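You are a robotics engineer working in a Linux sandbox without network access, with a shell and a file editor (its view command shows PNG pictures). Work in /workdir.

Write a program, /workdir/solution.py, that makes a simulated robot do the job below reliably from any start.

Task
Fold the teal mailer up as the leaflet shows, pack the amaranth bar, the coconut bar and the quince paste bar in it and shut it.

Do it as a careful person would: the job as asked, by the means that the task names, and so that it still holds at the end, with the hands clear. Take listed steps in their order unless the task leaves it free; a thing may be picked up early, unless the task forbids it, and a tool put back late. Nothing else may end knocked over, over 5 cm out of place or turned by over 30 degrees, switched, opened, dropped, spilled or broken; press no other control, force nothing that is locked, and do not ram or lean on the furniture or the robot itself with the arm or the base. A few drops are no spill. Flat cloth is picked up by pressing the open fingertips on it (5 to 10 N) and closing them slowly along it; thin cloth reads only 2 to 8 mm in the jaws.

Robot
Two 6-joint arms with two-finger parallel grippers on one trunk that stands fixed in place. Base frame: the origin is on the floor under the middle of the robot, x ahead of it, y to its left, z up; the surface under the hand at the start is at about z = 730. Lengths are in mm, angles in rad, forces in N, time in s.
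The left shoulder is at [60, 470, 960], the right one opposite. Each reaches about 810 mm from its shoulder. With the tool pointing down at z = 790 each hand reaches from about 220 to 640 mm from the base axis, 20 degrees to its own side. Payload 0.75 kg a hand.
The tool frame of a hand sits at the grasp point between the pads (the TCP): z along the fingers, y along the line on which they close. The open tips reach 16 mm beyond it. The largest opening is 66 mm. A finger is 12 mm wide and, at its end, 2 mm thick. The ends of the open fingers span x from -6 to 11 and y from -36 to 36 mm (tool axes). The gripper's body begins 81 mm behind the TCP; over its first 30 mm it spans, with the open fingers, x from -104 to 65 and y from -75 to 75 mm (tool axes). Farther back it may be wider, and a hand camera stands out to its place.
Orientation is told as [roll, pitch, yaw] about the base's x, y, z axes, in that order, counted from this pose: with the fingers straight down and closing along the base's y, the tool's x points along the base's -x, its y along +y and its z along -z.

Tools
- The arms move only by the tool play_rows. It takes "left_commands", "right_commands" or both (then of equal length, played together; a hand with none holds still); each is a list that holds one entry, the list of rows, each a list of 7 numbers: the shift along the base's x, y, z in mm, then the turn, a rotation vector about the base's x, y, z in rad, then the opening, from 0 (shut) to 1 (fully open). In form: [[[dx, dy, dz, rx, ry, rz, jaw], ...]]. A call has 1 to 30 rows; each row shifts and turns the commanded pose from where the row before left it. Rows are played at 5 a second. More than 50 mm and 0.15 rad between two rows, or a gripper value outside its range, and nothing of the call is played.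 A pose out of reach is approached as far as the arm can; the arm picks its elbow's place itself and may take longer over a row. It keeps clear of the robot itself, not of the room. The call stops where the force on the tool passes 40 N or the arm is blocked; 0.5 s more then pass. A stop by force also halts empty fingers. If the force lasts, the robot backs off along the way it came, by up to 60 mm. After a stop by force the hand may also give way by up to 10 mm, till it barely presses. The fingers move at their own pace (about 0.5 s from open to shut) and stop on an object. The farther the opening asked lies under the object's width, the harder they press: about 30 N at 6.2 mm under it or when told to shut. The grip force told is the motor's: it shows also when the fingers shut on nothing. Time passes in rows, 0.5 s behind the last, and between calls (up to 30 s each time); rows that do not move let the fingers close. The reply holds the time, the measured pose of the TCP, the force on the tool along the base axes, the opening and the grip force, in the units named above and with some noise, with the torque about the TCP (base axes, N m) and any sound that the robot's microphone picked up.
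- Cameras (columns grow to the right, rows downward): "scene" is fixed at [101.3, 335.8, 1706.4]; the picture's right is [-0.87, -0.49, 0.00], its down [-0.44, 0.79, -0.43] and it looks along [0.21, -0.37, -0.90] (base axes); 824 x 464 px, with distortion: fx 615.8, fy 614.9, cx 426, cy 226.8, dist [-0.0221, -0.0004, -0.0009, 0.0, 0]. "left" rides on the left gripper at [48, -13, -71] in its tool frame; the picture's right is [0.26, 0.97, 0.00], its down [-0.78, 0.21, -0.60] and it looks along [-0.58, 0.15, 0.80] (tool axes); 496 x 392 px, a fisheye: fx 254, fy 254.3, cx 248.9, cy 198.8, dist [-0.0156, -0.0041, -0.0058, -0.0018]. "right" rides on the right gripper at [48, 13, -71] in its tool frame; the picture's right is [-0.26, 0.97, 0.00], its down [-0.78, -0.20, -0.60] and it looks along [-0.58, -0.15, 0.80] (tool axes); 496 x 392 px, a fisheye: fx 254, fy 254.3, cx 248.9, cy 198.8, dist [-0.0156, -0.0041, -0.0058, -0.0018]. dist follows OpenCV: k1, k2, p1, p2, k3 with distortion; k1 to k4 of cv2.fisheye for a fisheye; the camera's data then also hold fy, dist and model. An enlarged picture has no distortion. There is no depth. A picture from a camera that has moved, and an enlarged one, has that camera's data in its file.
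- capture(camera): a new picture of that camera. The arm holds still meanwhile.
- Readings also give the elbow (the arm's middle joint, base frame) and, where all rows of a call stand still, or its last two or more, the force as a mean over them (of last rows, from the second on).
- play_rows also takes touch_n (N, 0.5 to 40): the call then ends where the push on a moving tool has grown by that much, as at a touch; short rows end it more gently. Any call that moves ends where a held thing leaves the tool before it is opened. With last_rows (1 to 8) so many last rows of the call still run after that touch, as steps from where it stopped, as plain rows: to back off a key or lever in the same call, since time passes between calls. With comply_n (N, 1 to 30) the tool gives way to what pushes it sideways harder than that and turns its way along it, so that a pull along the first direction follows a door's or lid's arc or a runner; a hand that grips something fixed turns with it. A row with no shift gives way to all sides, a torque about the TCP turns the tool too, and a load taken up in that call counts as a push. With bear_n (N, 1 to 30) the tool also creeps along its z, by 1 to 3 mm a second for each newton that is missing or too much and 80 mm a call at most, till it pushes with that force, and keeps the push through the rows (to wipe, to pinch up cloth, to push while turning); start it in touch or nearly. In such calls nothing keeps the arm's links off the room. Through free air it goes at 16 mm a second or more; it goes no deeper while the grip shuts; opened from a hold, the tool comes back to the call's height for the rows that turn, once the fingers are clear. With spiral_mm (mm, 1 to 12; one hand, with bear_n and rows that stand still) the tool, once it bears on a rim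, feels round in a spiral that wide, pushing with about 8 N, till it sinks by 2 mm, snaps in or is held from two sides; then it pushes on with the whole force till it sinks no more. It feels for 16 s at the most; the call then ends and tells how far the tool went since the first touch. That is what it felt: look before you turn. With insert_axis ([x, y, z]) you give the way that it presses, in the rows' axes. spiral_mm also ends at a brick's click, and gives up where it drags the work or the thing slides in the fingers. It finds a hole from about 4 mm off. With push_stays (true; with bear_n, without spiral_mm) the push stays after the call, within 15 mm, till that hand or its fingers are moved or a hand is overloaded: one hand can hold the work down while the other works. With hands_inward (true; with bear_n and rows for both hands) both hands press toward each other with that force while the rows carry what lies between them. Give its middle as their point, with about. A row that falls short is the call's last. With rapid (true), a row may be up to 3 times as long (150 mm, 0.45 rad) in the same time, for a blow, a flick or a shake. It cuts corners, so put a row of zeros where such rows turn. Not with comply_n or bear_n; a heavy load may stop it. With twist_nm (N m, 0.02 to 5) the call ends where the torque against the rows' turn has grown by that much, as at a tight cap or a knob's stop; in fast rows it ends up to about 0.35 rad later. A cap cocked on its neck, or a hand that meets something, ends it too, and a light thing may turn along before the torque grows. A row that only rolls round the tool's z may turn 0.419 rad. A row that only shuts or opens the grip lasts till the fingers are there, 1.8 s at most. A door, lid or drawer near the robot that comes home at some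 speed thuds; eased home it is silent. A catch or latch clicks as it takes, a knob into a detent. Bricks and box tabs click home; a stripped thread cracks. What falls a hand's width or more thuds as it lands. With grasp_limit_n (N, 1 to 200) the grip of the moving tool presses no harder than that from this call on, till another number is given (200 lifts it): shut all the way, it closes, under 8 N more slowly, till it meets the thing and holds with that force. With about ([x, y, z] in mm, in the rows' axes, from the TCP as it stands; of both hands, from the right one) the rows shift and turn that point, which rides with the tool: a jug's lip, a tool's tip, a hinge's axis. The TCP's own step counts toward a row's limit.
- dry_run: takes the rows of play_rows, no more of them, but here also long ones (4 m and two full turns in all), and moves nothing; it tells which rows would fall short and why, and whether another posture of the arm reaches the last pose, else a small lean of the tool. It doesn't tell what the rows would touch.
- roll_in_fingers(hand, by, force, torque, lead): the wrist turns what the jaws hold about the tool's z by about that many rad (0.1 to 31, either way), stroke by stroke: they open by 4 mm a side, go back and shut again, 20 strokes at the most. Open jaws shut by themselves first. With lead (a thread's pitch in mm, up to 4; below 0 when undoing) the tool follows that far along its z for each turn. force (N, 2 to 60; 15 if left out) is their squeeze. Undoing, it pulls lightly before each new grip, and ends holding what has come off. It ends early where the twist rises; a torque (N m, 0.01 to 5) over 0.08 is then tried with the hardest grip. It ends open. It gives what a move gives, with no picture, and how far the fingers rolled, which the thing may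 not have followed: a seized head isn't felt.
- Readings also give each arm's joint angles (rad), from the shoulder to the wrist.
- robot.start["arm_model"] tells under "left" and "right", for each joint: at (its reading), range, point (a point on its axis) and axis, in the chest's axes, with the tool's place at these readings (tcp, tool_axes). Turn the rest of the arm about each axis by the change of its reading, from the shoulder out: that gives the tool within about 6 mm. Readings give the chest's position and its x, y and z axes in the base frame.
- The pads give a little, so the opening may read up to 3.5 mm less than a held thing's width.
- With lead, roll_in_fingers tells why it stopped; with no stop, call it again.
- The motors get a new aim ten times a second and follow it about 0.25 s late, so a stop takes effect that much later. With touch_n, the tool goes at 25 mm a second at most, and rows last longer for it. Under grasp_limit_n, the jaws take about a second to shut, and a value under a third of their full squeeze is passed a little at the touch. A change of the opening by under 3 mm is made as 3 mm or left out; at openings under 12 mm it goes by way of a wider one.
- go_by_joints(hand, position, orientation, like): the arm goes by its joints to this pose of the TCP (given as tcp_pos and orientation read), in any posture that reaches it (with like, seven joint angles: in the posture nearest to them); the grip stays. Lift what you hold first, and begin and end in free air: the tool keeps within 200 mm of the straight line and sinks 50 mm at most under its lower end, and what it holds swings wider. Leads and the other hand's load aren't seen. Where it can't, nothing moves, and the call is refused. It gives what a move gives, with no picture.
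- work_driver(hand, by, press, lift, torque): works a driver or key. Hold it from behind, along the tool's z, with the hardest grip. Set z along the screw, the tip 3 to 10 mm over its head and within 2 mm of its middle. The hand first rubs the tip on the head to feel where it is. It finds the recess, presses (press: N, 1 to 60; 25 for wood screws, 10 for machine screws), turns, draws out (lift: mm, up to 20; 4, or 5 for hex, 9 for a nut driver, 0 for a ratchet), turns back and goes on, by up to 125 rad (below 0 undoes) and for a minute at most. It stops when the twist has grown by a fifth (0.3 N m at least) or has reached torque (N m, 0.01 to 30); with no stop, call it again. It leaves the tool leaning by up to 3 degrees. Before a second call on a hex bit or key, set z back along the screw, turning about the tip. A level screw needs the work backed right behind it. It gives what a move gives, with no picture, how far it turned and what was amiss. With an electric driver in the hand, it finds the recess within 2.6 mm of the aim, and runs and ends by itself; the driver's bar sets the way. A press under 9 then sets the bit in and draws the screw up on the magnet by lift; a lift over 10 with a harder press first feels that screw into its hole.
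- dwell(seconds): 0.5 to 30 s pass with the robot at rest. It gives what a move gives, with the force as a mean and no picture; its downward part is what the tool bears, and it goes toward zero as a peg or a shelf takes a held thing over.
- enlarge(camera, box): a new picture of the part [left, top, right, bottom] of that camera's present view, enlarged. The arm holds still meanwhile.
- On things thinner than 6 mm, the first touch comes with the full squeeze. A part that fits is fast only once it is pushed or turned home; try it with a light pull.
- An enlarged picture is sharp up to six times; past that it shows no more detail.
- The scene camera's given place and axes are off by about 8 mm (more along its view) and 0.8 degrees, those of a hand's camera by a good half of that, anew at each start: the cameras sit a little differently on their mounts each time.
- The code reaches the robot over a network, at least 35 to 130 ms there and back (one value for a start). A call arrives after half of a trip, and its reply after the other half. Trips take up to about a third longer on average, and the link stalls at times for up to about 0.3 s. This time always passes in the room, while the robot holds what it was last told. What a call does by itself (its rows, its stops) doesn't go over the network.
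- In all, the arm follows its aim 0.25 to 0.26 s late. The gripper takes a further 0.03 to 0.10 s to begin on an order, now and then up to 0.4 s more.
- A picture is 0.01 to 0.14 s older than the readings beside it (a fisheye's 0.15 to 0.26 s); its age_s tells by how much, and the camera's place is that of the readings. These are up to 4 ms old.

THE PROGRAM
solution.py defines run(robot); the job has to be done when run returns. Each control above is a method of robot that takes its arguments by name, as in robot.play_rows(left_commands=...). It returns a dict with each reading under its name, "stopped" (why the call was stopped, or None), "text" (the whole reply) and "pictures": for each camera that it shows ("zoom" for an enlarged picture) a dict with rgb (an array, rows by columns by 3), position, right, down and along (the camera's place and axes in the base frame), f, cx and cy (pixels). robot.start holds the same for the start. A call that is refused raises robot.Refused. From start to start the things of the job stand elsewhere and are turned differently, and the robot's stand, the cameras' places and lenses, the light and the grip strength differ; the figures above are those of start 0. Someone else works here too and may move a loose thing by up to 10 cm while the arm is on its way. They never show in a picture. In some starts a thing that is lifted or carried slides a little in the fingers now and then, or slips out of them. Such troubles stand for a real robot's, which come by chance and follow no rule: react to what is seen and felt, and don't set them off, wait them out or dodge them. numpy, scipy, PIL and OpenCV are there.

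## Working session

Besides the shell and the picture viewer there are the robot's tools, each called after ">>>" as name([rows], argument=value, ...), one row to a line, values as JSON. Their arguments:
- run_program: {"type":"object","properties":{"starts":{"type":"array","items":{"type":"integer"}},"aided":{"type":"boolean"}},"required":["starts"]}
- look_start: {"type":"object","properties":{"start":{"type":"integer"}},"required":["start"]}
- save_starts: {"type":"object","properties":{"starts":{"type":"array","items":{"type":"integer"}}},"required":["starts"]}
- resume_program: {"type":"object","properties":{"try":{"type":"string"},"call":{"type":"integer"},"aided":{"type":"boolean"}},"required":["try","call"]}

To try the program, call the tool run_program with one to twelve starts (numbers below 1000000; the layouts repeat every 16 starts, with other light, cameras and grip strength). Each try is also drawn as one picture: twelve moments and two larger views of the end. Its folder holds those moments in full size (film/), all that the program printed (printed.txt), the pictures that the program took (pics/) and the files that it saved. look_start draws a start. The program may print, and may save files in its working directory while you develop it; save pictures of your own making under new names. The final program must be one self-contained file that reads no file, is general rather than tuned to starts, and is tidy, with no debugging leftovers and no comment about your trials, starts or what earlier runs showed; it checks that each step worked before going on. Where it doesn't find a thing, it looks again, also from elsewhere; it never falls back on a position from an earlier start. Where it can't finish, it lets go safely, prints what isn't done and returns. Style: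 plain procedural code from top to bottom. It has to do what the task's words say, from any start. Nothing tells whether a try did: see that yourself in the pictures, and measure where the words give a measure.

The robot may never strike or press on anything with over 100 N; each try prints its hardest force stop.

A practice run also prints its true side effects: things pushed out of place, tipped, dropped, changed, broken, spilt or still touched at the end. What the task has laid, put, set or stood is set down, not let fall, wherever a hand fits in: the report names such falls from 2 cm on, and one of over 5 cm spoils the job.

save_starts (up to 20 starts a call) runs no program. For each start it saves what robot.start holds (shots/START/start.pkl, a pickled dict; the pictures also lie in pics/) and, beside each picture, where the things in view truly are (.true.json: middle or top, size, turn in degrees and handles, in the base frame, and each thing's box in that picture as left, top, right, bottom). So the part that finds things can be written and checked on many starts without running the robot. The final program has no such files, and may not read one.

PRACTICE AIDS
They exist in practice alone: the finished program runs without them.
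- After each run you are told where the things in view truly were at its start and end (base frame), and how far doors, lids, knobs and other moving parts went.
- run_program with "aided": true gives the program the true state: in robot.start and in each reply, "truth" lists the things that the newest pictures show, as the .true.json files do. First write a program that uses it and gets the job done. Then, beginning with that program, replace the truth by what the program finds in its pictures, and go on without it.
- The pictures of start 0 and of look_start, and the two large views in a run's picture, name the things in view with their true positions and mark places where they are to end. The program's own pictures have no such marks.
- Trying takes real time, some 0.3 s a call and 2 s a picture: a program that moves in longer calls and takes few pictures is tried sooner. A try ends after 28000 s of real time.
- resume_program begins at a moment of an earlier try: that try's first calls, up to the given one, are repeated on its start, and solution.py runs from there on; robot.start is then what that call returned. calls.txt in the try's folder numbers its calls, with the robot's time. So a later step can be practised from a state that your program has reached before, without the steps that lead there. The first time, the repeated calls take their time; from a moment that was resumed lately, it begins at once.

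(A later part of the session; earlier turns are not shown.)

```bash
cd /workdir; cat src/c_see.py src/d_track.py
```

```text
# ---------------------------------------------------------------- pictures

def project(picture, points, camera):
    """Pixels of points, for a camera pose (place, axes) given in the points' frame."""
    q = (np.atleast_2d(points) - camera[0]) @ camera[1]
    model, k = picture.get('model'), picture.get('dist')
    if model == 'fisheye':
        off = np.hypot(q[:, 0], q[:, 1]) + 1e-9
        angle = np.arctan2(off, q[:, 2])
        x, y = q[:, :2].T * angle * np.polyval([*k[3::-1], 1], angle ** 2) / off
    else:
        x, y = q[:, :2].T / np.maximum(q[:, 2], 1e-3)
        if model is not None:
            r2 = np.minimum(x * x + y * y, 2)
            gain = 1 + r2 * (k[0] + r2 * (k[1] + r2 * k[4]))
            x, y = (x * gain + 2 * k[2] * x * y + k[3] * (r2 + 2 * x * x),
                    y * gain + k[2] * (r2 + 2 * y * y) + 2 * k[3] * x * y)
    return np.column_stack([picture['f'] * x + picture['cx'], picture.get('fy', picture['f']) * y + picture['cy']])


def told_camera(picture):
    axes = np.column_stack([picture['right'], picture['down'], picture['along']]).astype(float)
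    u, _, v = np.linalg.svd(axes)
    return np.array(picture['position'], float), u @ v


def sample(image, pixels):
    """Values of a one-channel image at pixels of any shape; nan outside it."""
    flat = pixels.reshape(-1, pixels.shape[-2], 2).astype(np.float32)
    values = cv2.remap(image, flat[..., 0], flat[..., 1], cv2.INTER_LINEAR, borderValue=float('nan'))
    return values.reshape(pixels.shape[:-1])


def colours(picture):
    """Per pixel: the amount of teal, its share of the brightness, and the brightness."""
    if 'teal' not in picture:
        r, g, b = cv2.split(cv2.GaussianBlur(picture['rgb'].astype(np.float32), (0, 0), .6))
        picture['teal'] = (.6 * g + .4 * b - r, (np.minimum(g, 1.15 * b) - r) / (g + 25),
                           np.maximum(np.maximum(r, g), b))
    return picture['teal']


def edge_points(angles, eye, chosen=slice(None)):
    """The outline of the faces turned to the eye: points, outward and lengthwise directions."""
    frames = list(panel_frames(angles).values())
    turns = np.array([frame[0] for frame in frames])[EDGE_PANEL[chosen]]
    points = np.einsum('nij,nj->ni', turns, EDGE_POINT[chosen]) + np.array([f[1] for f in frames])[EDGE_PANEL[chosen]]
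    out, normal = np.einsum('nij,nj->ni', turns, EDGE_OUT[chosen]), turns[:, :, 2]
    facing = np.sign(((eye - points) * normal).sum(1))
    return points + HALF_CARD * facing[:, None] * normal, out, np.cross(normal, out)


def in_plain_sight(points, angles, eye):
    seen = np.ones(len(points), bool)
    for panel, (turn, shift) in zip(PANELS.values(), panel_frames(angles).values()):
        local, source = (points - shift) @ turn, (eye - shift) @ turn
        behind = np.flatnonzero(seen & (local[:, 2] * np.sign(source[2]) < -.5))
        part = local[behind, 2:] / (local[behind, 2:] - source[2])
        seen[behind] = ~inside(panel.outline, (local[behind] + part * (source - local[behind]))[:, :2])
    return seen


def edge_pixels(picture, camera, angles):
    """For the outline points in sight: their numbers, pixels, outward directions and pixels per mm."""
    points, out, along = edge_points(angles, camera[0])
    pixels = project(picture, points, camera)
    tangent = project(picture, points + along, camera) - pixels
    across = np.column_stack([tangent[:, 1], -tangent[:, 0]]) / (np.linalg.norm(tangent, axis=1)[:, None] + 1e-9)
    spread = ((project(picture, points + out, camera) - pixels) * across).sum(1)
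    scale = picture['f'] / np.linalg.norm(points - camera[0], axis=1)
    height, width = picture['rgb'].shape[:2]
    usable = (np.abs(spread) > .12 * scale) & (np.abs(pixels - [width / 2, height / 2]) < [width / 2 - 3, height / 2 - 3]).all(1)
    if picture.get('model') == 'fisheye':
        usable &= np.linalg.norm(pixels - [picture['cx'], picture['cy']], axis=1) < .49 * width
    chosen = np.flatnonzero(usable)
    chosen = chosen[in_plain_sight(points[chosen], angles, camera[0])]
    return chosen, pixels[chosen], (across * np.sign(spread)[:, None])[chosen], scale[chosen]


def find_edges(picture, pixels, outward, reach):
    """From each pixel, the way along `outward` to where teal ends; nan if not within `reach` pixels."""
    amount, share, bright = colours(picture)
    steps = np.arange(-np.ceil(reach.max()) - 3, np.ceil(reach.max()) + 3.1, .5)
    probes = pixels[:, None] + outward[:, None] * steps[None, :, None]
    amount, share, bright = sample(amount, probes), sample(share, probes), sample(bright, probes)
    middle = steps[5:-5]
    fall = np.nan_to_num(amount[:, 3:-7] - amount[:, 7:-3]) / (np.nan_to_num(amount[:, :-10]).clip(0) + 20)
    good = (share[:, :-10] > .2) & (np.minimum(share[:, 10:], share[:, 8:-2]) < .6 * share[:, :-10])
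    score = np.where(good & (np.abs(middle) < reach[:, None] + .5), fall * np.exp(-.35 * (middle / reach[:, None]) ** 2), 0)
    best, rows = np.clip(score.argmax(1), 1, len(middle) - 2), np.arange(len(pixels))
    before, peak, after = fall[rows, best - 1], fall[rows, best], fall[rows, best + 1]
    fine = np.clip(.5 * (before - after) / np.minimum(before - 2 * peak + after, -1e-6), -1, 1)
    return np.where(score.max(1) > .12, middle[best] + .5 * fine, np.nan)


def fit_outline(picture, camera, angles, spread, loose=None, reaches=(12, 8, 5, 3, 2, 1.5), pivot=(0, 0, 0)):
    """Refine a camera's pose in the mailer's frame, and the crease angles named in `loose`.

    `spread` tells how far the pose may be off (shifts in mm, turns about `pivot` in rad) and
    `loose` the same for angles. Gives the pose, the angles, the number of outline points that
    fit, and what remains uncertain of each value."""
    names, pivot = list(loose or {}), np.asarray(pivot, float)
    spread = np.array([*spread, *[loose[name] for name in names]], float)
    nudges = np.diag([.02] * 3 + [1e-4] * 3 + [.02] * len(names))

    def state(x):
        turn = turn_by(x[3:6])
        return ((pivot + turn @ (camera[0] - pivot) + x[:3], turn @ camera[1]),
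                {**angles, **{name: angles.get(name, 0) + change for name, change in zip(names, x[6:])}})

    def misses(x):
        pose, folded = state(x)
        return ((project(picture, edge_points(folded, eye, chosen)[0], pose) - targets) * outward).sum(1) / noise

    x, fitting, information = np.zeros(len(spread)), 0, np.diag(spread ** -2)
    for reach in reaches:
        eye = state(x)[0][0]
        chosen, pixels, outward, scale = edge_pixels(picture, *state(x))
        if len(chosen) < 8:
            break
        ways = find_edges(picture, pixels, outward, np.clip(reach * scale, 2.5, 45))
        found = ~np.isnan(ways)
        chosen, outward, noise = chosen[found], outward[found], np.hypot(.6, .5 * scale[found])
        targets = pixels[found] + outward * ways[found, None]
        if len(chosen) < 8:
            break
        for _ in range(3):
            miss = misses(x)
            slopes = np.column_stack([(misses(x + nudge) - miss) / nudge.sum() for nudge in nudges])
            weight = .3 / (1 + (miss / max(reach / 2.5, .8)) ** 2)
            information = (slopes.T * weight) @ slopes + np.diag(spread ** -2)
            x = x - np.linalg.solve(information, (slopes.T * weight) @ miss + x / spread ** 2)
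        fitting = int((np.abs(misses(x)) < 1.2).sum())
    return *state(x), fitting, np.sqrt(np.diag(np.linalg.inv(information)))


# The fingers as the hand's camera sees them: outline points in the tool frame and their directions.

def finger_outline(width):
    points, directions = [], []
    for side in (1, -1):
        face = width / 2 - .08
        for a in np.linspace(2, 36, 18):
            points.append([8.5 + .209 * a, side * (face + .99 + .408 * a), TIP[2] - a])
            directions.append([.209, side * .408, -1])
        for a in np.linspace(.15, .85, 7):
            points.append([8.5 - 10.05 * a, side * face, TIP[2]])
            directions.append([1, 0, 0])
        for a in np.linspace(2, 44, 18):
            points.append([-1.55 - .339 * a, side * (face + .088 * a), TIP[2] - a])
            directions.append([.339, -side * .088, 1])
    return np.array(points), np.array(directions)


def measure_mount(hand, picture):
    """Where the hand's camera really sits in the tool frame, from the open fingers in its picture."""
    place, turn = read_pose(hand)
    told = told_camera(picture)
    nominal = ((told[0] - place) @ turn, turn.T @ told[1])
    points, directions = finger_outline(world.reply[hand + '_width'])

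    def mount(x):
        return nominal[0] + x[:3], turn_by(x[3:]) @ nominal[1]

    def outline(x):
        pixels = project(picture, points, mount(x))
        tangent = project(picture, points + .1 * directions, mount(x)) - pixels
        across = np.column_stack([tangent[:, 1], -tangent[:, 0]]) / np.linalg.norm(tangent, axis=1)[:, None]
        middles = np.repeat(pixels.reshape(2, -1, 2).mean(1), len(points) // 2, 0)
        return pixels, across * np.sign(((pixels - middles) * across).sum(1))[:, None]

    def contrast(x):
        pixels, out = outline(x)
        return np.nansum(np.clip(sample(shade, pixels + 3 * out) - sample(shade, pixels - 3 * out), -.5, .5))

    bright = colours(picture)[2]
    shade, sideways = np.log(bright + 30), np.arange(-10, 10.1, 1.25)
    x = max((np.r_[nominal[1] @ [a, b, c], 0, 0, 0] for a in sideways for b in sideways for c in (-9, -4.5, 0, 4.5, 9)),
            key=contrast)
    for reach in (7, 4, 2, 2):
        pixels, out = outline(x)
        steps = np.arange(-reach - 1, reach + 1.1, .25)
        values = sample(bright, pixels[:, None] + out[:, None] * steps[None, :, None])
        rise = np.nan_to_num(values[:, 4:] - values[:, :-4])
        targets, clear = pixels + out * steps[2:-2][rise.argmax(1), None], rise.max(1) > 8
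        x = least_squares(lambda x: np.r_[((project(picture, points, mount(x)) - targets) * out).sum(1) * clear,
                                          x / [8, 8, 8, .008, .008, .008]],
                          x, loss='cauchy', f_scale=max(.7, reach / 5), x_scale=[1, 1, 1, .005, .005, .005]).x
    return mount(x)


# ---------------------------------------------------------------- keeping track of the mailer

TABLE = 730.
GRID_STEP = 4.
GRID = np.stack(np.meshgrid(np.arange(-100, 1000, GRID_STEP), np.arange(-800, 600, GRID_STEP), indexing='ij'), -1)


def from_above(image, picture, camera, height):
    """An image laid out on the level plane at this height, one value per grid cell."""
    points = np.column_stack([GRID.reshape(-1, 2), np.full(GRID[..., 0].size, height)])
    pixels = project(picture, points, camera)
    pixels[(points - camera[0]) @ camera[1][:, 2] < 20] = -9
    return sample(image, pixels.reshape(GRID.shape))


def search_mailer(picture, camera, turns, radius):
    """The place whose outline covers the teal best, within `radius` of the present one, and how well."""
    teal = from_above(colours(picture)[1], picture, camera, box.centre[2])
    evidence = np.where(np.isnan(teal), 0, np.where(teal > .22, 1, -.5)).astype(np.float32)
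    far = np.linalg.norm(GRID - box.centre[:2], axis=2) > radius
    frames, eye, best = panel_frames(box.angles), camera[0] - box.centre, (-np.inf,)
    for change in turns:
        turn, shape = about_z(change) @ box.turn, np.zeros((161, 161), np.uint8)
        for name, panel in PANELS.items():
            corners = (np.pad(panel.outline, ((0, 0), (0, 1))) @ frames[name][0].T + frames[name][1]) @ turn.T
            shadow = corners + (corners - eye) * corners[:, 2:] / (eye[2] - corners[:, 2:])
            cv2.fillPoly(shape, [np.round((shadow[:, 1::-1] / GRID_STEP + 80) * 16).astype(np.int32)], 1, shift=4)
        pattern = 2. * shape - cv2.dilate(shape, np.ones((11, 11), np.uint8))
        match = np.where(far, -np.inf, cv2.filter2D(evidence, -1, pattern.astype(np.float32), borderType=0))
        cell = np.unravel_index(match.argmax(), match.shape)
        if match[cell] > best[0]:
            best = (match[cell], np.array([*GRID[cell], box.centre[2]]), turn, match[cell] / shape.sum())
    return best[1:]


def in_box_frame(camera):
    return in_box(camera[0]), box.turn.T @ camera[1]


def scene_view():
    return world.robot.capture(camera='scene')['pictures']['scene']


def scene_zoom(points, margin):
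    """An enlarged scene picture of these points and `margin` mm around them."""
    picture = world.scene_picture
    height, width = picture['rgb'].shape[:2]
    pixels = project(picture, points, world.scene_camera)
    room = margin * picture['f'] / np.linalg.norm(np.mean(points, 0) - world.scene_camera[0])
    low, high = pixels.min(0) - room, pixels.max(0) + room
    half = np.array([width, height]) / 2 * np.clip(((high - low) / [width, height]).max(), 1 / 6, .99)
    middle = np.clip((low + high) / 2, half, [width, height] - half)
    area = [float(v) for v in (*(middle - half), *(middle + half))]
    return world.robot.enlarge(camera='scene', box=area)['pictures']['zoom']


def mailer_zoom(margin=25):
    return scene_zoom(edge_points(box.angles, UP)[0] @ box.turn.T + box.centre, margin)


def set_box_by(seen, camera):
    """Put the mailer where a camera, seen at this pose in its frame, says."""
    box.turn = about_z(heading(camera[1] @ seen[1].T))
    box.centre = np.array([*(camera[0] - box.turn @ seen[0])[:2], box.centre[2]])


def watch(loose=None, picture=None, shift=6.):
    """Measure the mailer's place and some crease angles with the scene camera."""
    picture = picture or mailer_zoom()
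    seen, box.angles, fitting, doubt = fit_outline(
        picture, in_box_frame(world.scene_camera), box.angles, (shift, shift, .01, 1e-5, 1e-5, shift / 120), loose)
    set_box_by(seen, world.scene_camera)
    return fitting


def hand_view(hand):
    """A picture from the hand's camera at rest, and where that camera is thought to be."""
    time.sleep(.25)
    picture = world.robot.capture(camera=hand)['pictures'][hand]
    return picture, hand_camera(hand)


def hand_camera(hand):
    (tip, turn), mount = tip_pose(hand), arms[hand].mount
    return tip + turn @ (mount[0] - TIP), turn @ mount[1]


def tip_by_camera(hand, camera):
    mount = arms[hand].mount
    turn = camera[1] @ mount[1].T
    return camera[0] - turn @ (mount[0] - TIP), turn


def sighting_misses(hand, sightings, errors):
    misses = [errors / ERROR_SPREAD]
    for joints, seen_tip, seen_turn in sightings:
        tip, turn = tip_at(hand, joints, errors)
        misses += [(tip - seen_tip) / 1.5, turn_of(turn @ seen_turn.T) / .008]
    return np.concatenate(misses)


def look(hand, loose=None):
    """Measure with the hand's camera where its fingertips are beside the mailer, and correct the arm."""
    arm = arms[hand]
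    picture, camera = hand_view(hand)
    tip = tip_pose(hand)[0]
    seen, angles, fitting, doubt = fit_outline(picture, in_box_frame(camera), box.angles, (4, 4, 3, .025, .025, .025),
                                               loose, pivot=in_box(tip))
    seen_tip, seen_turn = tip_by_camera(hand, (at(*seen[0]), box.turn @ seen[1]))
    note('look', hand, fitting, doubt[:3], 'moved', (seen_tip - tip) @ box.turn, 'offset', arm.offset @ box.turn)
    if fitting < 25:
        return False
    box.angles = angles
    if doubt[:3].max() < 1.5:
        arm.sightings = arm.sightings[-11:] + [(read_joints(hand), seen_tip, seen_turn)]
        arm.errors = least_squares(lambda errors: sighting_misses(hand, arm.sightings, errors), arm.errors,
                                   loss='soft_l1', x_scale=ERROR_SPREAD).x
    arm.offset = seen_tip - tip_at(hand, read_joints(hand))[0]
    return True


# ---------------------------------------------------------------- getting ready

def aside(hand):
    return np.array([350., 290 * SIDE[hand] - 30, 960]), DOWN


def stand_aside(*hands, jaw=None):
    travel_both({hand: (*aside(hand), jaw) for hand in hands or SIDE})


def begin(robot):
    world.robot, world.reply = robot, robot.start
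    world.scene_picture = robot.start['pictures']['scene']
    world.scene_camera = told_camera(world.scene_picture)
    box.centre, box.turn, box.angles = np.array([400, -100, TABLE + HALF_CARD]), np.eye(3), {}
    for hand, arm in arms.items():
        arm.errors, arm.offset, arm.sightings = np.zeros(12), np.zeros(3), []
        arm.extra_leads = np.zeros((2, 6)) + [0, -.0066, .001, .001, -.001, 0]
        arm.jaw, arm.turn = .95, DOWN
        command_outright(hand, joints_for(hand, *aside(hand)))


def find_blank():
    """Find the flat blank in the scene picture; gives that camera's pose in the blank's frame."""
    box.centre, box.turn, quality = search_mailer(scene_view(), world.scene_camera, np.radians(np.arange(0, 360, 4)), 500)
    if quality < .35:
        raise GiveUp('the flat mailer is not to be seen')
    picture, seen = mailer_zoom(40), in_box_frame(world.scene_camera)
    seen = fit_outline(picture, seen, {}, (20, 20, 12, .005, .005, .05), reaches=(20, 14, 9, 6))[0]
    seen, _, fitting, doubt = fit_outline(picture, seen, {}, (20, 20, 12, .012, .012, .05))
    note('scene', quality, fitting, doubt)
    return seen


def survey():
    """Look at the flat blank from several poses; that gives its place, the arms' errors and the scene camera's."""
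    scene_seen, sightings = find_blank(), {hand: [] for hand in SIDE}
    middle = np.array([np.clip(box.centre[0], 330, 380), np.clip(box.centre[1], -110, -40), box.centre[2]])
    for hand, side in SIDE.items():
        for place, lean, spin in (((40, 70, 150), 18, 0), ((10, 20, 100), 35, -55), ((60, 50, 110), 25, 35)):
            travel(hand, middle + np.multiply(place, (1, side, 1)), leaning(lean, 100 * side, 180 + spin * side))
            time.sleep(.25)
            picture = world.robot.capture(camera=hand)['pictures'][hand]
            if not hasattr(arms[hand], 'mount'):
                arms[hand].mount = measure_mount(hand, picture)
            camera = hand_camera(hand)
            centre, turn, _ = search_mailer(picture, camera, np.radians(np.arange(-10, 11, 2.5)), 70)
            seen = (camera[0] - centre) @ turn, turn.T @ camera[1]
            seen = fit_outline(picture, seen, {}, (15, 15, 12, .06, .06, .06), reaches=(25, 18, 12, 8))[0]
            seen, _, fitting, doubt = fit_outline(picture, seen, {}, (15, 15, 12, .06, .06, .06))
            note('survey', hand, fitting, doubt[:3])
            if fitting >= 50:
                sightings[hand].append((read_joints(hand), *tip_by_camera(hand, seen)))
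        stand_aside(hand)
        if not sightings[hand]:
            raise GiveUp(f'the {hand} camera does not see the mailer')

    def placed(x, hand):
        return [(joints, x[:3] + about_z(x[3]) @ tip, about_z(x[3]) @ turn) for joints, tip, turn in sightings[hand]]

    def misses(x):
        return np.concatenate([[(x[2] - TABLE - HALF_CARD) / 3]] + [
            sighting_misses(hand, placed(x, hand), errors) for hand, errors in zip(SIDE, x[4:].reshape(2, -1))])

    x = least_squares(misses, np.r_[box.centre, heading(box.turn), np.zeros(24)], loss='soft_l1',
                      x_scale=np.r_[5, 5, 5, .02, ERROR_SPREAD, ERROR_SPREAD]).x
    box.centre, box.turn = x[:3], about_z(x[3])
    world.scene_camera = at(*scene_seen[0]), box.turn @ scene_seen[1]
    for hand, errors in zip(SIDE, x[4:].reshape(2, -1)):
        arms[hand].errors, arms[hand].sightings = errors, placed(x, hand)
        note(hand, errors[:6] * 1e3, errors[6:], sighting_misses(hand, arms[hand].sightings, errors)[12:])
```

```bash
cd /workdir; cat src/e_drag.py src/f_fold.py dev/harness.py dev/f3.py
```

```text
# ---------------------------------------------------------------- moving the mailer on the table

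FACING = -np.pi / 2                             # the lid points away from the robot
PLATFORM = 262.                                 # nearer than this the hands meet the robot's platform
TRAILING = 9.                                   # how far a dragging fingertip stays behind its command
PRESS_SPOTS = [(-178, 0), (178, 0), (-113, 0), (113, 0), (-100, 80), (100, 80), (0, 236), (0, 160), (-50, -82), (50, -82), (0, 0)]


def in_easy_reach(hand, tip, turn):
    try:
        return joints_for(hand, tip, turn)[1] < SHOULDER_STOP - .05
    except GiveUp:
        return False


def pressing_turn(hand, tips):
    """The least outward lean at which the hand reaches all these places; None if there is none."""
    for lean in (18, 24, 30, 36):
        turn = leaning(lean, 100 * SIDE[hand], 180 - 40 * SIDE[hand])
        if all(tip[0] > PLATFORM + 15 and in_easy_reach(hand, tip, turn) for tip in tips[[0, len(tips) // 2, -1]]):
            return turn
    return None


def drag_plan(centre, angle, spots):
    """For each hand a spot to press, its way and the hand's turn, to slide the mailer to a new place."""
    parts = np.linspace(0, 1, int(max(np.linalg.norm(centre - box.centre) / 9, abs(angle) / .05)) + 2)
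    ways = [np.array([box.centre + (centre - box.centre) * part + about_z(angle * part) @ box.turn @ [*spot, 0]
                      for part in parts]) for spot in spots]
    usable = {hand: [(way, turn) for way in ways for turn in [pressing_turn(hand, way)] if turn is not None]
              for hand in SIDE}
    pairs = [(np.linalg.norm(a[0][0] - b[0][0]), {LEFT: a, RIGHT: b}) for a in usable[LEFT] for b in usable[RIGHT]
             if (a[0] - b[0])[:, 1].min() > 110 and np.linalg.norm(a[0][0] - b[0][0]) > 175]
    return max(pairs, key=lambda pair: pair[0])[1] if pairs else None


def drag(plan):
    travel_both({hand: (way[0] + 45 * UP, turn, 0) for hand, (way, turn) in plan.items()})
    play({hand: rows_to(hand, way[0] + 1.5 * UP, step=12) for hand, (way, _) in plan.items()})
    rows = {}
    for hand, (way, _) in plan.items():
        last = way[-1] - way[-2]
        slack = last * min(TRAILING, 3 * np.linalg.norm(way[-1] - way[0])) / (np.linalg.norm(last) + 1e-6)
        shifts = [np.zeros(3)] * 5 + list(np.diff(way, axis=0)) + [slack / 2] * 2 + [np.zeros(3)]
        rows[hand] = [[*map(float, shift), 0., 0., 0., 0.] for shift in shifts]
    play(rows, bear_n=6)
    for hand in SIDE:
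        sb(hand, 'dragged'); note('   way end', in_box(plan[hand][0][-1]))
    play({hand: [[*map(float, 12 * UP - np.array(part[-2][:3]) * .5), 0., 0., 0., 0.]] * 5 for hand, part in rows.items()})
    for hand in SIDE:
        resync(hand)


def find_again(radius, turn):
    box.centre, box.turn, quality = search_mailer(scene_view(), world.scene_camera,
                                                  np.radians(np.arange(-turn, turn + 1, 3)), radius)
    return watch()


def slide_to(x, y, spots=PRESS_SPOTS, near=8, square=3):
    """Slide the mailer, lid away from the robot, to this place, with a fingertip of each hand on it."""
    goal = np.array([x, y, box.centre[2]])
    for _ in range(7):
        angle = (FACING - heading(box.turn) + np.pi) % (2 * np.pi) - np.pi
        if np.linalg.norm(goal - box.centre) < near and abs(angle) < np.radians(square):
            return
        for turned, shifted in ((1, 1), (.5, 0), (.3, 0), (.5, .5), (0, 1), (.15, 0)):
            centre = box.centre + shifted * (goal - box.centre)
            plan = drag_plan(centre, turned * angle, spots) if abs(turned * angle) < 1 else None
            if plan:
                break
        else:
            raise GiveUp('the mailer lies where the hands can not slide it')
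        drag(plan)
        box.centre, box.turn = centre, about_z(turned * angle) @ box.turn
        tell(f'aimed {turned} {shifted}')
        find_again(80, 30)
        tell('dragged')
    raise GiveUp('the mailer does not slide to the working place')


# ---------------------------------------------------------------- raising panels

def toe(turn, jaw):
    """From between the fingers' ends to the lowest corner of the lower finger."""
    corners = np.array([(x, y * (jaw * OPENING / 2 + .5), 0) for x in (-5, 5) for y in (-1, 1)]) @ turn.T
    weights = np.exp(2 * (corners[:, 2].min() - corners[:, 2]))
    return weights @ corners / weights.sum()


def hold(hand, spot, turn, force=14):
    """Press the shut fingertips on a flat part of the mailer."""
    travel(hand, at(*spot, 45), turn, 0)
    place_tip(hand, at(*spot, 10), tries=1)
    touch_down(hand, at(*spot, HALF_CARD) - toe(turn, 0), force)
    sb(hand, 'hold')


def toe_to_edge(hand, edge, out, force):
    """Set the lower finger on the table outside an edge and slide it in till it pushes on the edge."""
    arm = arms[hand]
    reach, foot = toe(arm.turn, arm.jaw), np.array([*edge[:2], box.centre[2] - HALF_CARD])
    place_tip(hand, foot + 8 * out + 8 * UP - reach)
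    arm.offset = arm.offset + (foot[2] - reach[2] - touch_down(hand, foot + 8 * out - reach, 2.5)) * UP
    move(hand, foot - reach, push=-force * out - 4 * UP, step=4)


def swing(hand, way, pushes, step=9):
    """Lead the lower finger's end through these points."""
    reach = toe(arms[hand].turn, arms[hand].jaw)
    return play({hand: [row for point, push in zip(way, pushes)
                        for row in rows_to(hand, point - reach, push=push, step=step)]})

# ---- dev harness
import builtins, pickle, traceback, copy
np.set_printoptions(precision=1, suppress=True, linewidth=220)
_log = open('log.txt', 'w'); TRUTH = {}; REC = []; LEADLOG = []
def note(*a): builtins.print(*a, file=_log, flush=True)
SHORT = {'back wall': 'back', 'front wall': 'front', 'lid': 'lid', 'tuck flap': 'tuck'}
for _h in SIDE:
    for _c, _d in (('outer wall', 'outer'), ('wall top', 'top'), ('inner wall', 'inner'), ('front ear', 'front ear'), ('back ear', 'back ear'), ('lid wing', 'wing')): SHORT[_h + ' ' + _c] = _h + ' ' + _d
def true_angles(): return {SHORT[k[12:]]: t['now'] for k, t in TRUTH.items() if 'now' in t and k[12:] in SHORT}
class Spy:
    def __init__(s, r, n=0):
        s.r, s.n, s.start, s.Refused = r, n, r.start, r.Refused; s.keep(r.start)
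    def keep(s, r):
        for t in r.get('truth') or []: TRUTH[t['name']] = t
    def __getattr__(s, k):
        def f(**kw):
            s.n += 1; r = getattr(s.r, k)(**kw); s.keep(r)
            if k in ('capture', 'enlarge'):
                cam = kw['camera']
                try: pose = world.scene_camera if cam == 'scene' else hand_camera(cam)
                except Exception: pose = None
                REC.append(dict(n=s.n, kind=k, cam=cam, pose=pose, box=copy.deepcopy(vars(box)), truth=copy.deepcopy(TRUTH), fresh=[t['name'] for t in r.get('truth') or []], tips={h: tip_pose(h) for h in SIDE}, jaws={h: arms[h].jaw for h in SIDE}))
            else:
                for l in r['text'].split('\n'):
                    if not l.startswith(('left', 'right', 'chest', 'clock', 'stops so')) and l.strip(): note('  TEXT', s.n, l[:200])
            return r
        return f
def short(a): return ' '.join(f"{''.join(w[0] for w in k.split()[:-1]).upper()}{k.split()[-1]}={v:.0f}" for k, v in a.items() if abs(v) > 1.5)
def tell(tag=''):
    m = TRUTH.get('teal mailer')
    note(f'[{world.robot.n} t={world.reply["clock"]:.0f}]', tag, '| est', box.centre[:2], round(np.degrees(heading(box.turn)), 1), short(box.angles), *(('| true', m['centre'][:2], m['yaw'], m['tilt'], short(true_angles())) if m else ()))
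def snap(tag='', use=True):
    pic = mailer_zoom(40)
    if use and TRUTH: box.angles = true_angles()
    n = watch(picture=pic); tell(f'{tag} ({n})')
def sb(hand, tag=''):
    note('  ', tag, hand[0], 'tip', in_box(tip_pose(hand)[0]), 'plan', in_box(tip_pose(hand, arms[hand].joints)[0]), 'F', np.array(world.reply[hand + '_ft_force']) @ box.turn, 'w', world.reply[hand + '_width'])
def checkpoint(name):
    w = {k: v for k, v in vars(world).items() if k not in ('robot', 'reply')}
    pickle.dump(dict(world=w, box=vars(box), arms={h: vars(a) for h, a in arms.items()}, n=world.robot.n, truth=TRUTH), open(name + '.pkl', 'wb')); note('CHECKPOINT', name, 'after call', world.robot.n, 'clock', world.reply['clock'])
def resume(robot, path):
    d = pickle.load(open('/workdir/runs/' + path + '.pkl', 'rb')); TRUTH.update(d['truth'])
    vars(world).update(d['world']); vars(box).update(d['box'])
    for h in arms: vars(arms[h]).update(d['arms'][h])
    world.robot, world.reply = robot, robot.start; robot.n = d['n']
def run(robot):
    try: body(Spy(robot))
    except Exception: note(traceback.format_exc())
    finally: pickle.dump(REC, open('rec.pkl', 'wb')); pickle.dump(LEADLOG, open('lead.pkl', 'wb'))

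import os
START = int(os.getcwd().split('start')[-1].split('_')[0])

def st(hand, tag):
    snap(tag, use=False); p = in_box(tip_pose(hand)[0] + toe(arms[hand].turn, arms[hand].jaw)); note('      toe', p, 'F', np.array(world.reply[hand + '_ft_force']) @ box.turn)
def body(robot):
    resume(robot, '022_start15/c1')
    stand_aside(RIGHT)
    hold(LEFT, (-10, 135), tool(32, 200, -60), 16)
    turn = tool(28, 0, 180, (8, 90)); o = toe(turn, 1); edge = np.array([30, 262.9, -1.5])
    travel(RIGHT, at(30, 272, 45) - o, turn, 1); look(RIGHT)
    out = box.turn[:, 1]
    toe_to_edge(RIGHT, at(*edge), out, 11)
    A = np.arange(8, 49, 8)
    swing(RIGHT, [on_panel('tuck', edge, {'tuck': a}) for a in A], [-11 * out + 1.5 * UP for a in A]); st(RIGHT, 'pass 1')
    move(RIGHT, on_panel('tuck', edge + (0, 16, 0), {'tuck': 40}) - o, push=0 * UP); snap('released')
    out = box.turn[:, 1]
    toe_to_edge(RIGHT, on_panel('tuck', edge), out, 4)
    for A in (np.arange(10, 61, 10), np.arange(70, 121, 10), np.arange(130, 181, 10)):
        swing(RIGHT, [on_panel('tuck', (30, np.interp(a, [10, 50], [260, 250]), -1.5), {'tuck': a}) + 1.5 * UP * (a > 170) * 2 for a in A],
          [4 * box.turn @ [0, -np.sin(np.radians(a + 20 * (a < 70))), np.cos(np.radians(a + 20 * (a < 70)))] for a in A]); st(RIGHT, 'pass 2')
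    wait(20); st(RIGHT, 'dwelt')
    A = np.arange(170, 79, -15)
    swing(RIGHT, [on_panel('tuck', (30, 252, -3), {'tuck': a}) for a in A], [0 * UP for a in A], 14); lift(RIGHT, 25); snap('tuck done')
    lift(LEFT, 40); hold(LEFT, (-15, 15), tool(28, 190, -70), 14); checkpoint('c2')
    turn = tool(25, 0, 180, (18, 90)); o = toe(turn, 1); edge = np.array([30, 211.4, -1.5])
    travel(RIGHT, at(30, 225, 75) - o, turn, 1); look(RIGHT)
    out = box.turn[:, 1]
    toe_to_edge(RIGHT, at(*edge), out, 4); st(RIGHT, 'in')
    for A in (np.arange(4, 17, 4), np.arange(20, 41, 5), np.arange(50, 81, 10), np.arange(90, 111, 10)):
        swing(RIGHT, [on_panel('lid', (30, np.interp(a, [12, 30, 60], [211, 203, 190]), -1.5), {'back': a, 'lid': 0}) for a in A],
              [-out * np.interp(a, [15, 30], [4, 1.5]) + UP * (a < 60) for a in A], 14); st(RIGHT, 'back')
    A = np.arange(100, 39, -15)
    swing(RIGHT, [on_panel('lid', (30, 200, -4), {'back': a, 'lid': 0}) for a in A], [0 * UP for a in A], 25); snap('back done')
    checkpoint('c3')
```

```bash
cd /workdir; cat dev/pl2.py dev/p3.py dev/lg.sh dev/mont.py dev/lib2.py dev/hand.py; ls runs | tail -30
```

```text
exec(open('/workdir/dev/lib2.py').read()); exec(open('/workdir/src/f_fold.py').read())
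import itertools
np.set_printoptions(precision=0,suppress=True,linewidth=200)
box.centre=np.zeros(3); box.turn=np.eye(3); box.angles={}
_s=open('/workdir/dev/pl.py').read()
exec(_s[_s.index('def boxes'):_s.index('def _pp')]); exec(_s[_s.index('def hand_pts'):_s.index('def tcp')])
def _pp():
    o={}
    for n,p in PANELS.items():
        poly=p.outline; lo,hi=poly.min(0),poly.max(0); g=np.array(np.meshgrid(np.arange(lo[0]+2,hi[0],8),np.arange(lo[1]+2,hi[1],8))).reshape(2,-1).T; g=g[inside(poly,g)]
        e=[a+(b-a)*t for a,b in zip(poly,np.roll(poly,-1,0)) for t in np.arange(0,1,4/np.linalg.norm(b-a))]
        g=np.vstack([g,e]); o[n]=np.column_stack([g,0*g[:,0]])
    return o
PP=_pp(); NAMES=list(PP)
def cloud(ang):
    T=panel_frames(ang); return np.vstack([PP[n]@T[n][0].T+T[n][1] for n in NAMES]),np.concatenate([[i]*len(PP[n]) for i,n in enumerate(NAMES)])
def T(lean,toward,spin,l2=0,t2=0): return tool(lean,toward,spin,(l2,t2))
def S(p,ang,jaw=0,tg=(),usetoe=True): return (np.array(p,float),cloud(ang),jaw,tg,usetoe)
MC=about_z(-np.pi/2)
def tcp(p,R,jaw,usetoe=True): return np.array(p,float)-(toe(R,jaw) if usetoe else 0)-R@TIP
def assess(h,steps,Rs,c=(380,-60),other=None):
    o=dict(body=(99,''),fing=(99,''),floor=999,plat=999,q5=9,q2=0,q6=0,q4=0,hand=99,deep=0,ymin=999,ymax=-999); c=np.array([*c,731.])
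    if not isinstance(Rs,list): Rs=[Rs]*len(steps)
    for k,((tip,(P,L),jaw,tg,ut),R) in enumerate(zip(steps,Rs)):
        w=jaw*66; p=tcp(tip,R,jaw,ut); q=(P-p)@R; near=np.abs(q).max(1)<200; q=q[near]; l=L[near]
        d=body_d(h,q)-1.5
        if d.size and d.min()<o['body'][0]: i,j=np.unravel_index(d.argmin(),d.shape); o['body']=(round(d.min()),f'{BN[j]}/{NAMES[l[i]]}@{k}')
        d=np.minimum(fing_d(q,w,1),fing_d(q,w,-1))-1.5; t=np.isin(l,[NAMES.index(n) for n in tg])
        if (~t).any() and d[~t].min()<o['fing'][0]: o['fing']=(round(d[~t].min()),f'{NAMES[l[~t][d[~t].argmin()]]}@{k}')
        if t.any(): o['deep']=min(o['deep'],round(d[t].min()))
        H=hand_pts(h,w)@R.T+p; o['floor']=min(o['floor'],round(H[:-48,2].min())); W=H@MC.T+c
        low=W[W[:,2]<780]
        if len(low): o['ymin']=min(o['ymin'],round(low[:,1].min())); o['ymax']=max(o['ymax'],round(low[:,1].max()))
        o['plat']=min(o['plat'],round(np.maximum(W[:,0]-182,W[:,2]-836).min()))
        if other is not None:
            h2,t2,R2,j2=other; q=(H-tcp(t2,R2,j2))@R2; o['hand']=min(o['hand'],round(min(body_d(h2,q).min(),fing_d(q,j2*66,1).min(),fing_d(q,j2*66,-1).min())))
        qq=inverse(h,MC@p+c,MC@R)
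        if qq is None or qq[2]<.4: o['q2']=2
        else: o['q2']=max(o['q2'],round(qq[1],2)); o['q5']=min(o['q5'],round(qq[4],2),round(2.4-qq[4],2)); o['q6']=max(o['q6'],round(abs(qq[5]),1)); o['q4']=max(o['q4'],round(abs(qq[3]),1))
    return o
def score(o,low=15,fing=1.5,deep=99): return min(o['body'][0],o['fing'][0]*fing+8,o['floor']-low+10,o['plat'],(1.22-o['q2'])*200,(o['q5']-.25)*100,(2.9-o['q6'])*50,(2.8-o['q4'])*50,o['hand']-10,(o['deep']+deep)*5+10)
def search(h,steps,*grids,top=5,low=15,fing=1.5,deep=99,**kw):
    out=[]
    for g in itertools.product(*grids):
        o=assess(h,steps,T(*g),**kw); out.append((round(score(o,low,fing,deep)),g,o))
    out.sort(key=lambda v:-v[0])
    for s,a,o in out[:top]: show(a,o,s)
def show(a,o,s=''): print(s,a,' '.join(f'{k}={v[0]}({v[1]})' if isinstance(v,tuple) else f'{k}={v}' for k,v in o.items()))
SP=range(-180,180,30)
exec(open('/workdir/dev/pl2.py').read())
print('S2 front'); base={'tuck':104,'back':32,'lid':5}
def ft(a,x): return on_panel('front',(x,np.interp(a,[10,50],[-108,-97]),-1.5),{'front':a})
for hp,px in(((-25,35,1.5),40),):
    st=[S(hp,{**base,'front':a},0,('floor',)) for a in(0,90,130,172)]
    for hh in((28,165,-30),(28,170,-60),(28,160,120)):
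      H=(LEFT,hp,T(*hh),0); show(('hold',hh),assess(LEFT,st,H[2]))
      A=(0,50,90,130,172); st2=[S(ft(a,px),{**base,'front':a},1,('front',)) for a in A]
      for sl,sp in((0,180),(10,180),(0,0),(8,0)):
        show(('   push',sl,sp),assess(RIGHT,st2,[T(sl,0,sp,np.interp(a,[60,170],[14,24]),-90) for a in A],other=H))
# usage: lg.sh RUNNO [from-pattern]
for d in /workdir/runs/$1*; do echo $d; awk -v p="${2:-CHECKPOINT c1}" 'f||index($0,p){f=1;print}' $d/log.txt | grep -v "way end\|dragged [lr]\|aimed" | cut -c1-250; grep -q "${2:-CHECKPOINT c1}" $d/log.txt || tail -n 8 $d/log.txt; done
import sys,glob,re
from PIL import Image, ImageDraw
# usage: mont.py run cols width pattern...
run=sorted(glob.glob(f'/workdir/runs/{sys.argv[1]}*'))[-1]; cols=int(sys.argv[2]); w=int(sys.argv[3])
fs=[]
for p in sys.argv[4:]: fs+=sorted(glob.glob(f'{run}/{p}'))
ims=[Image.open(f).convert('RGB') for f in fs]
ims=[i.resize((w,round(i.height*w/i.width)),Image.LANCZOS) for i in ims]
h=max(i.height for i in ims); rows=(len(ims)+cols-1)//cols
W=Image.new('RGB',(w*cols,h*rows))
for k,(i,f) in enumerate(zip(ims,fs)):
    ImageDraw.Draw(i).text((3,3),f.split('/')[-1][:-4],fill=(255,0,0),font_size=14); W.paste(i,(k%cols*w,k//cols*h))
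W.save('/tmp/a.png'); print(len(fs),W.size)
import sys,glob,pickle,json
def note(*a): print(*a)
for _f in('a_geom','b_arm','c_see'): exec(open(f'/workdir/src/{_f}.py').read())
np.set_printoptions(precision=2,suppress=True,linewidth=200)
def load_pic(path):
    path=path[:-4] if path.endswith('.png') else path
    d=json.load(open(path+'.json')); d['rgb']=cv2.imread(path+'.png')[...,::-1].copy(); return d
def overlay(pic,cam,ang,col=(255,0,0),im=None,k=1):
    im=cv2.resize(pic['rgb'],None,fx=k,fy=k,interpolation=cv2.INTER_CUBIC) if im is None else im
    for q in edge_pixels(pic,cam,ang)[1]: cv2.circle(im,tuple(np.round((q+.5)*k-.5).astype(int)),1,col,-1)
    return im
def out(ims,cols=2,f='/tmp/a.png'):
    h=max(i.shape[0] for i in ims); w=max(i.shape[1] for i in ims); W=np.zeros((h*((len(ims)+cols-1)//cols),w*cols,3),np.uint8)
    for k,i in enumerate(ims): W[k//cols*h:k//cols*h+i.shape[0],k%cols*w:k%cols*w+i.shape[1]]=i
    cv2.imwrite(f,W[...,::-1])
FG=[8.5,-1.55,17.3,.99,.209,.408,.339,.088,-.08]
def mount0(h):
    s=1 if h=='left' else -1
    R=np.array([[.2559*s,-.7758,-.5767],[.9667,.2054*s,.1526*s],[0,-.5966,.8025]]); u,_,vt=np.linalg.svd(R)
    return np.array([48.2,-12.75*s,-70.6]),u@vt
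def fpts(g,w):
    xa,xb,za,t,d1x,d1y,d2x,d2y,g0=g; P=[];D=[]
    for s in(1,-1):
        y=w/2+g0
        for a in np.linspace(2,36,18): P.append([xa+d1x*a,s*(y+t+d1y*a),za-a]); D.append([d1x,s*d1y,-1])
        for a in np.linspace(.15,.85,7): P.append([xa+(xb-xa)*a,s*y,za]); D.append([1,0,0])
        for a in np.linspace(2,44,18): P.append([xb-d2x*a,s*(y+d2y*a),za-a]); D.append([d2x,-s*d2y,1])
    return np.array(P),np.array(D)
def cpose(h,x):
    t,R=mount0(h); return t+x[:3],rv(x[3:])@R
def fit_mount(h,p,w):
    from scipy.optimize import least_squares
    P,D=fpts(FG,w)
    def normals(x):
        pose=cpose(h,x); u=project(p,P,pose); tg=project(p,P+D*.1,pose)-u; tg/=np.linalg.norm(tg,axis=1)[:,None]
        n=np.column_stack([tg[:,1],-tg[:,0]]); c=np.repeat([u[:43].mean(0),u[43:].mean(0)],43,0); n*=np.sign(((u-c)*n).sum(1))[:,None]
        return u,n
    V=cv2.GaussianBlur(p['rgb'].astype(np.float32).max(2),(0,0),.6); G=np.log(V+30); best=None
    for dz in(-9,-4.5,0,4.5,9):
      for dx in np.arange(-10,10.1,1.25):
        for dy in np.arange(-10,10.1,1.25):
            x=np.r_[mount0(h)[1]@[dx,dy,dz],0,0,0]; u,n=normals(x)
            sc=np.nansum(np.clip(sample(G,(u+3*n)[None])-sample(G,(u-3*n)[None]),-.5,.5))
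            if best is None or sc>best[0]: best=(sc,x)
    x=best[1]
    for rg in(7,4,2,2):
        u,n=normals(x); s=np.arange(-rg-1,rg+1.1,.5)
        c=sample(V,u[:,None]+n[:,None]*s[None,:,None]); gr=np.nan_to_num(c[:,2:]-c[:,:-2]); i=np.clip(gr.argmax(1),1,gr.shape[1]-2); a=np.arange(len(i))
        g0,g1,g2=gr[a,i-1],gr[a,i],gr[a,i+1]; off=s[1:-1][i]+.5*np.clip(.5*(g0-g2)/np.minimum(g0-2*g1+g2,-1e-6),-1,1); ok=g1>8; tg=u+n*off[:,None]
        o=least_squares(lambda x:np.r_[((project(p,P,cpose(h,x))-tg)*n).sum(1)*ok,x/[4,4,4,.004,.004,.004]*.5],x,loss='cauchy',f_scale=max(.7,rg/5),x_scale=[1,1,1,.005,.005,.005]); x=o.x
    print('mount',h,x[:3].round(1),np.degrees(x[3:]).round(2),np.median(abs(o.fun[:86])).round(2))
    return cpose(h,x)
010_start3
011_start3
012_start3
013_start3
014_start3
015_start3
016_start10
016_start15
016_start6
016_start8
017_start15
017_start6
018_start15
018_start6
019_start15
019_start6
020_start15
020_start22
020_start31
020_start6
021_start15
021_start22
021_start6
022_start15
022_start31
022_start47
023_start15
024_start15
025_start15
026_start15
```

```bash
cd /workdir; sh dev/lg.sh 026 | cut -c1-260 | tail -70; ls runs/026_start15 runs/026_start15/pics | head -60
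```

```text
/workdir/runs/026_start15
[78 t=123] back (115) | est [277.  -51.7] -93.4 tuck=104 | true [276.0, -51.0] -93.0 0 tuck=104 lid=15 back=31
      toe [ 33.1 173.9 100.6] F [-3.2 10.2  1.3]
[80 t=126] back (127) | est [276.6 -51.4] -93.7 tuck=104 | true [276.0, -51.0] -93.0 0 tuck=104 lid=18 back=8
      toe [ 30.9  75.5 136.8] F [-3.4  4.8 -0.9]
[82 t=128] back (98) | est [276.6 -51.4] -93.7 tuck=104 | true [276.0, -51.0] -93.0 0 tuck=104 lid=18 back=8
      toe [ 31.2   3.3 132.3] F [-3.9  3.2 -0.5]
[84 t=130] back done (207) | est [276.5 -51.4] -93.6 tuck=103 lid=18 back=8 | true [276.0, -51.0] -93.0 0 tuck=103 lid=18 back=8
CHECKPOINT c3 after call 84 clock 130.4
runs/026_start15:
c2.pkl
c3.pkl
calls.txt
film
film.png
lead.pkl
log.txt
pics
printed.txt
rec.pkl
solution.py

runs/026_start15/pics:
043_zoom.json
043_zoom.png
051_right.json
051_right.png
058_zoom.json
058_zoom.png
060_zoom.json
060_zoom.png
067_zoom.json
067_zoom.png
070_zoom.json
070_zoom.png
072_zoom.json
072_zoom.png
075_zoom.json
075_zoom.png
078_zoom.json
078_zoom.png
085_right.json
085_right.png
091_zoom.json
091_zoom.png
093_zoom.json
093_zoom.png
096_zoom.json
096_zoom.png
098_zoom.json
098_zoom.png
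100_zoom.json
100_zoom.png
103_zoom.json
103_zoom.png
```

```bash
cd /workdir; cat runs/026_start15/log.txt | cut -c1-220; python3 dev/mont.py 026 4 400 'pics/*zoom*.png'
```

```text
   hold l tip [ -9.1 132.6   1.2] plan [ -8.1 131.9   2. ] F [10.7  8.7 19.2] w 0.0
look right 159 [0.5 0.2 0.5] moved [0.9 0.7 1.4] offset [0. 0. 0.]
[46 t=71] pass 1 (157) | est [280.6 -56.3] -93.0  | true [280.0, -55.0] -93.0 0 tuck=10
      toe [ 23.1 232.3  32.1] F [-3.7  6.5 -2.5]
[48 t=72] released (199) | est [280.5 -56.3] -93.0 tuck=10 | true [280.0, -55.0] -93.0 0 tuck=10
[54 t=79] pass 2 (155) | est [280.3 -55.8] -93.2 tuck=10 | true [280.0, -55.0] -93.0 0 tuck=66
      toe [ 31.9 233.3  38.6] F [-3.1  8.6 -0.3]
[56 t=81] pass 2 (151) | est [280.3 -55.8] -93.2 tuck=10 | true [280.0, -55.0] -93.0 0 tuck=125
      toe [ 31.9 188.   35.4] F [-2.5  7.4 -1.4]
[58 t=83] pass 2 (131) | est [280.3 -55.8] -93.2 tuck=10 | true [280.0, -55.0] -93.0 0 tuck=172
      toe [ 32.6 169.4   7. ] F [ 5.3 -0.8 15.2]
[60 t=104] dwelt (131) | est [280.3 -55.8] -93.1 tuck=10 | true [280.0, -55.0] -93.0 0 tuck=172
      toe [ 32.5 169.6   6.8] F [ 5.3 -1.7 16. ]
[63 t=107] tuck done (160) | est [280.2 -55.8] -93.1 tuck=104 | true [280.0, -55.0] -93.0 0 tuck=104
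   hold l tip [-13.8  12.    1.4] plan [-13.7  11.9   1.9] F [ 8.6  6.7 16.2] w 0.0
CHECKPOINT c2 after call 67 clock 112.9
look right 218 [0.5 0.2 0.5] moved [2.7 1.6 1. ] offset [0.4 0.2 0.1]
[74 t=120] in (191) | est [278.1 -52.6] -92.9 tuck=104 | true [277.0, -52.0] -92.0 0 tuck=104
      toe [ 36.1 212.9  -0.8] F [-4.1  9.2  0.2]
[76 t=121] back (132) | est [277.2 -51.8] -93.4 tuck=104 | true [276.0, -51.0] -93.0 0 tuck=104 lid=10 back=11
      toe [ 33.2 205.3  45.1] F [-3.8 10.7 -2.6]
[78 t=123] back (115) | est [277.  -51.7] -93.4 tuck=104 | true [276.0, -51.0] -93.0 0 tuck=104 lid=15 back=31
      toe [ 33.1 173.9 100.6] F [-3.2 10.2  1.3]
[80 t=126] back (127) | est [276.6 -51.4] -93.7 tuck=104 | true [276.0, -51.0] -93.0 0 tuck=104 lid=18 back=8
      toe [ 30.9  75.5 136.8] F [-3.4  4.8 -0.9]
[82 t=128] back (98) | est [276.6 -51.4] -93.7 tuck=104 | true [276.0, -51.0] -93.0 0 tuck=104 lid=18 back=8
      toe [ 31.2   3.3 132.3] F [-3.9  3.2 -0.5]
[84 t=130] back done (207) | est [276.5 -51.4] -93.6 tuck=103 lid=18 back=8 | true [276.0, -51.0] -93.0 0 tuck=103 lid=18 back=8
CHECKPOINT c3 after call 84 clock 130.4
14 (1600, 892)
```

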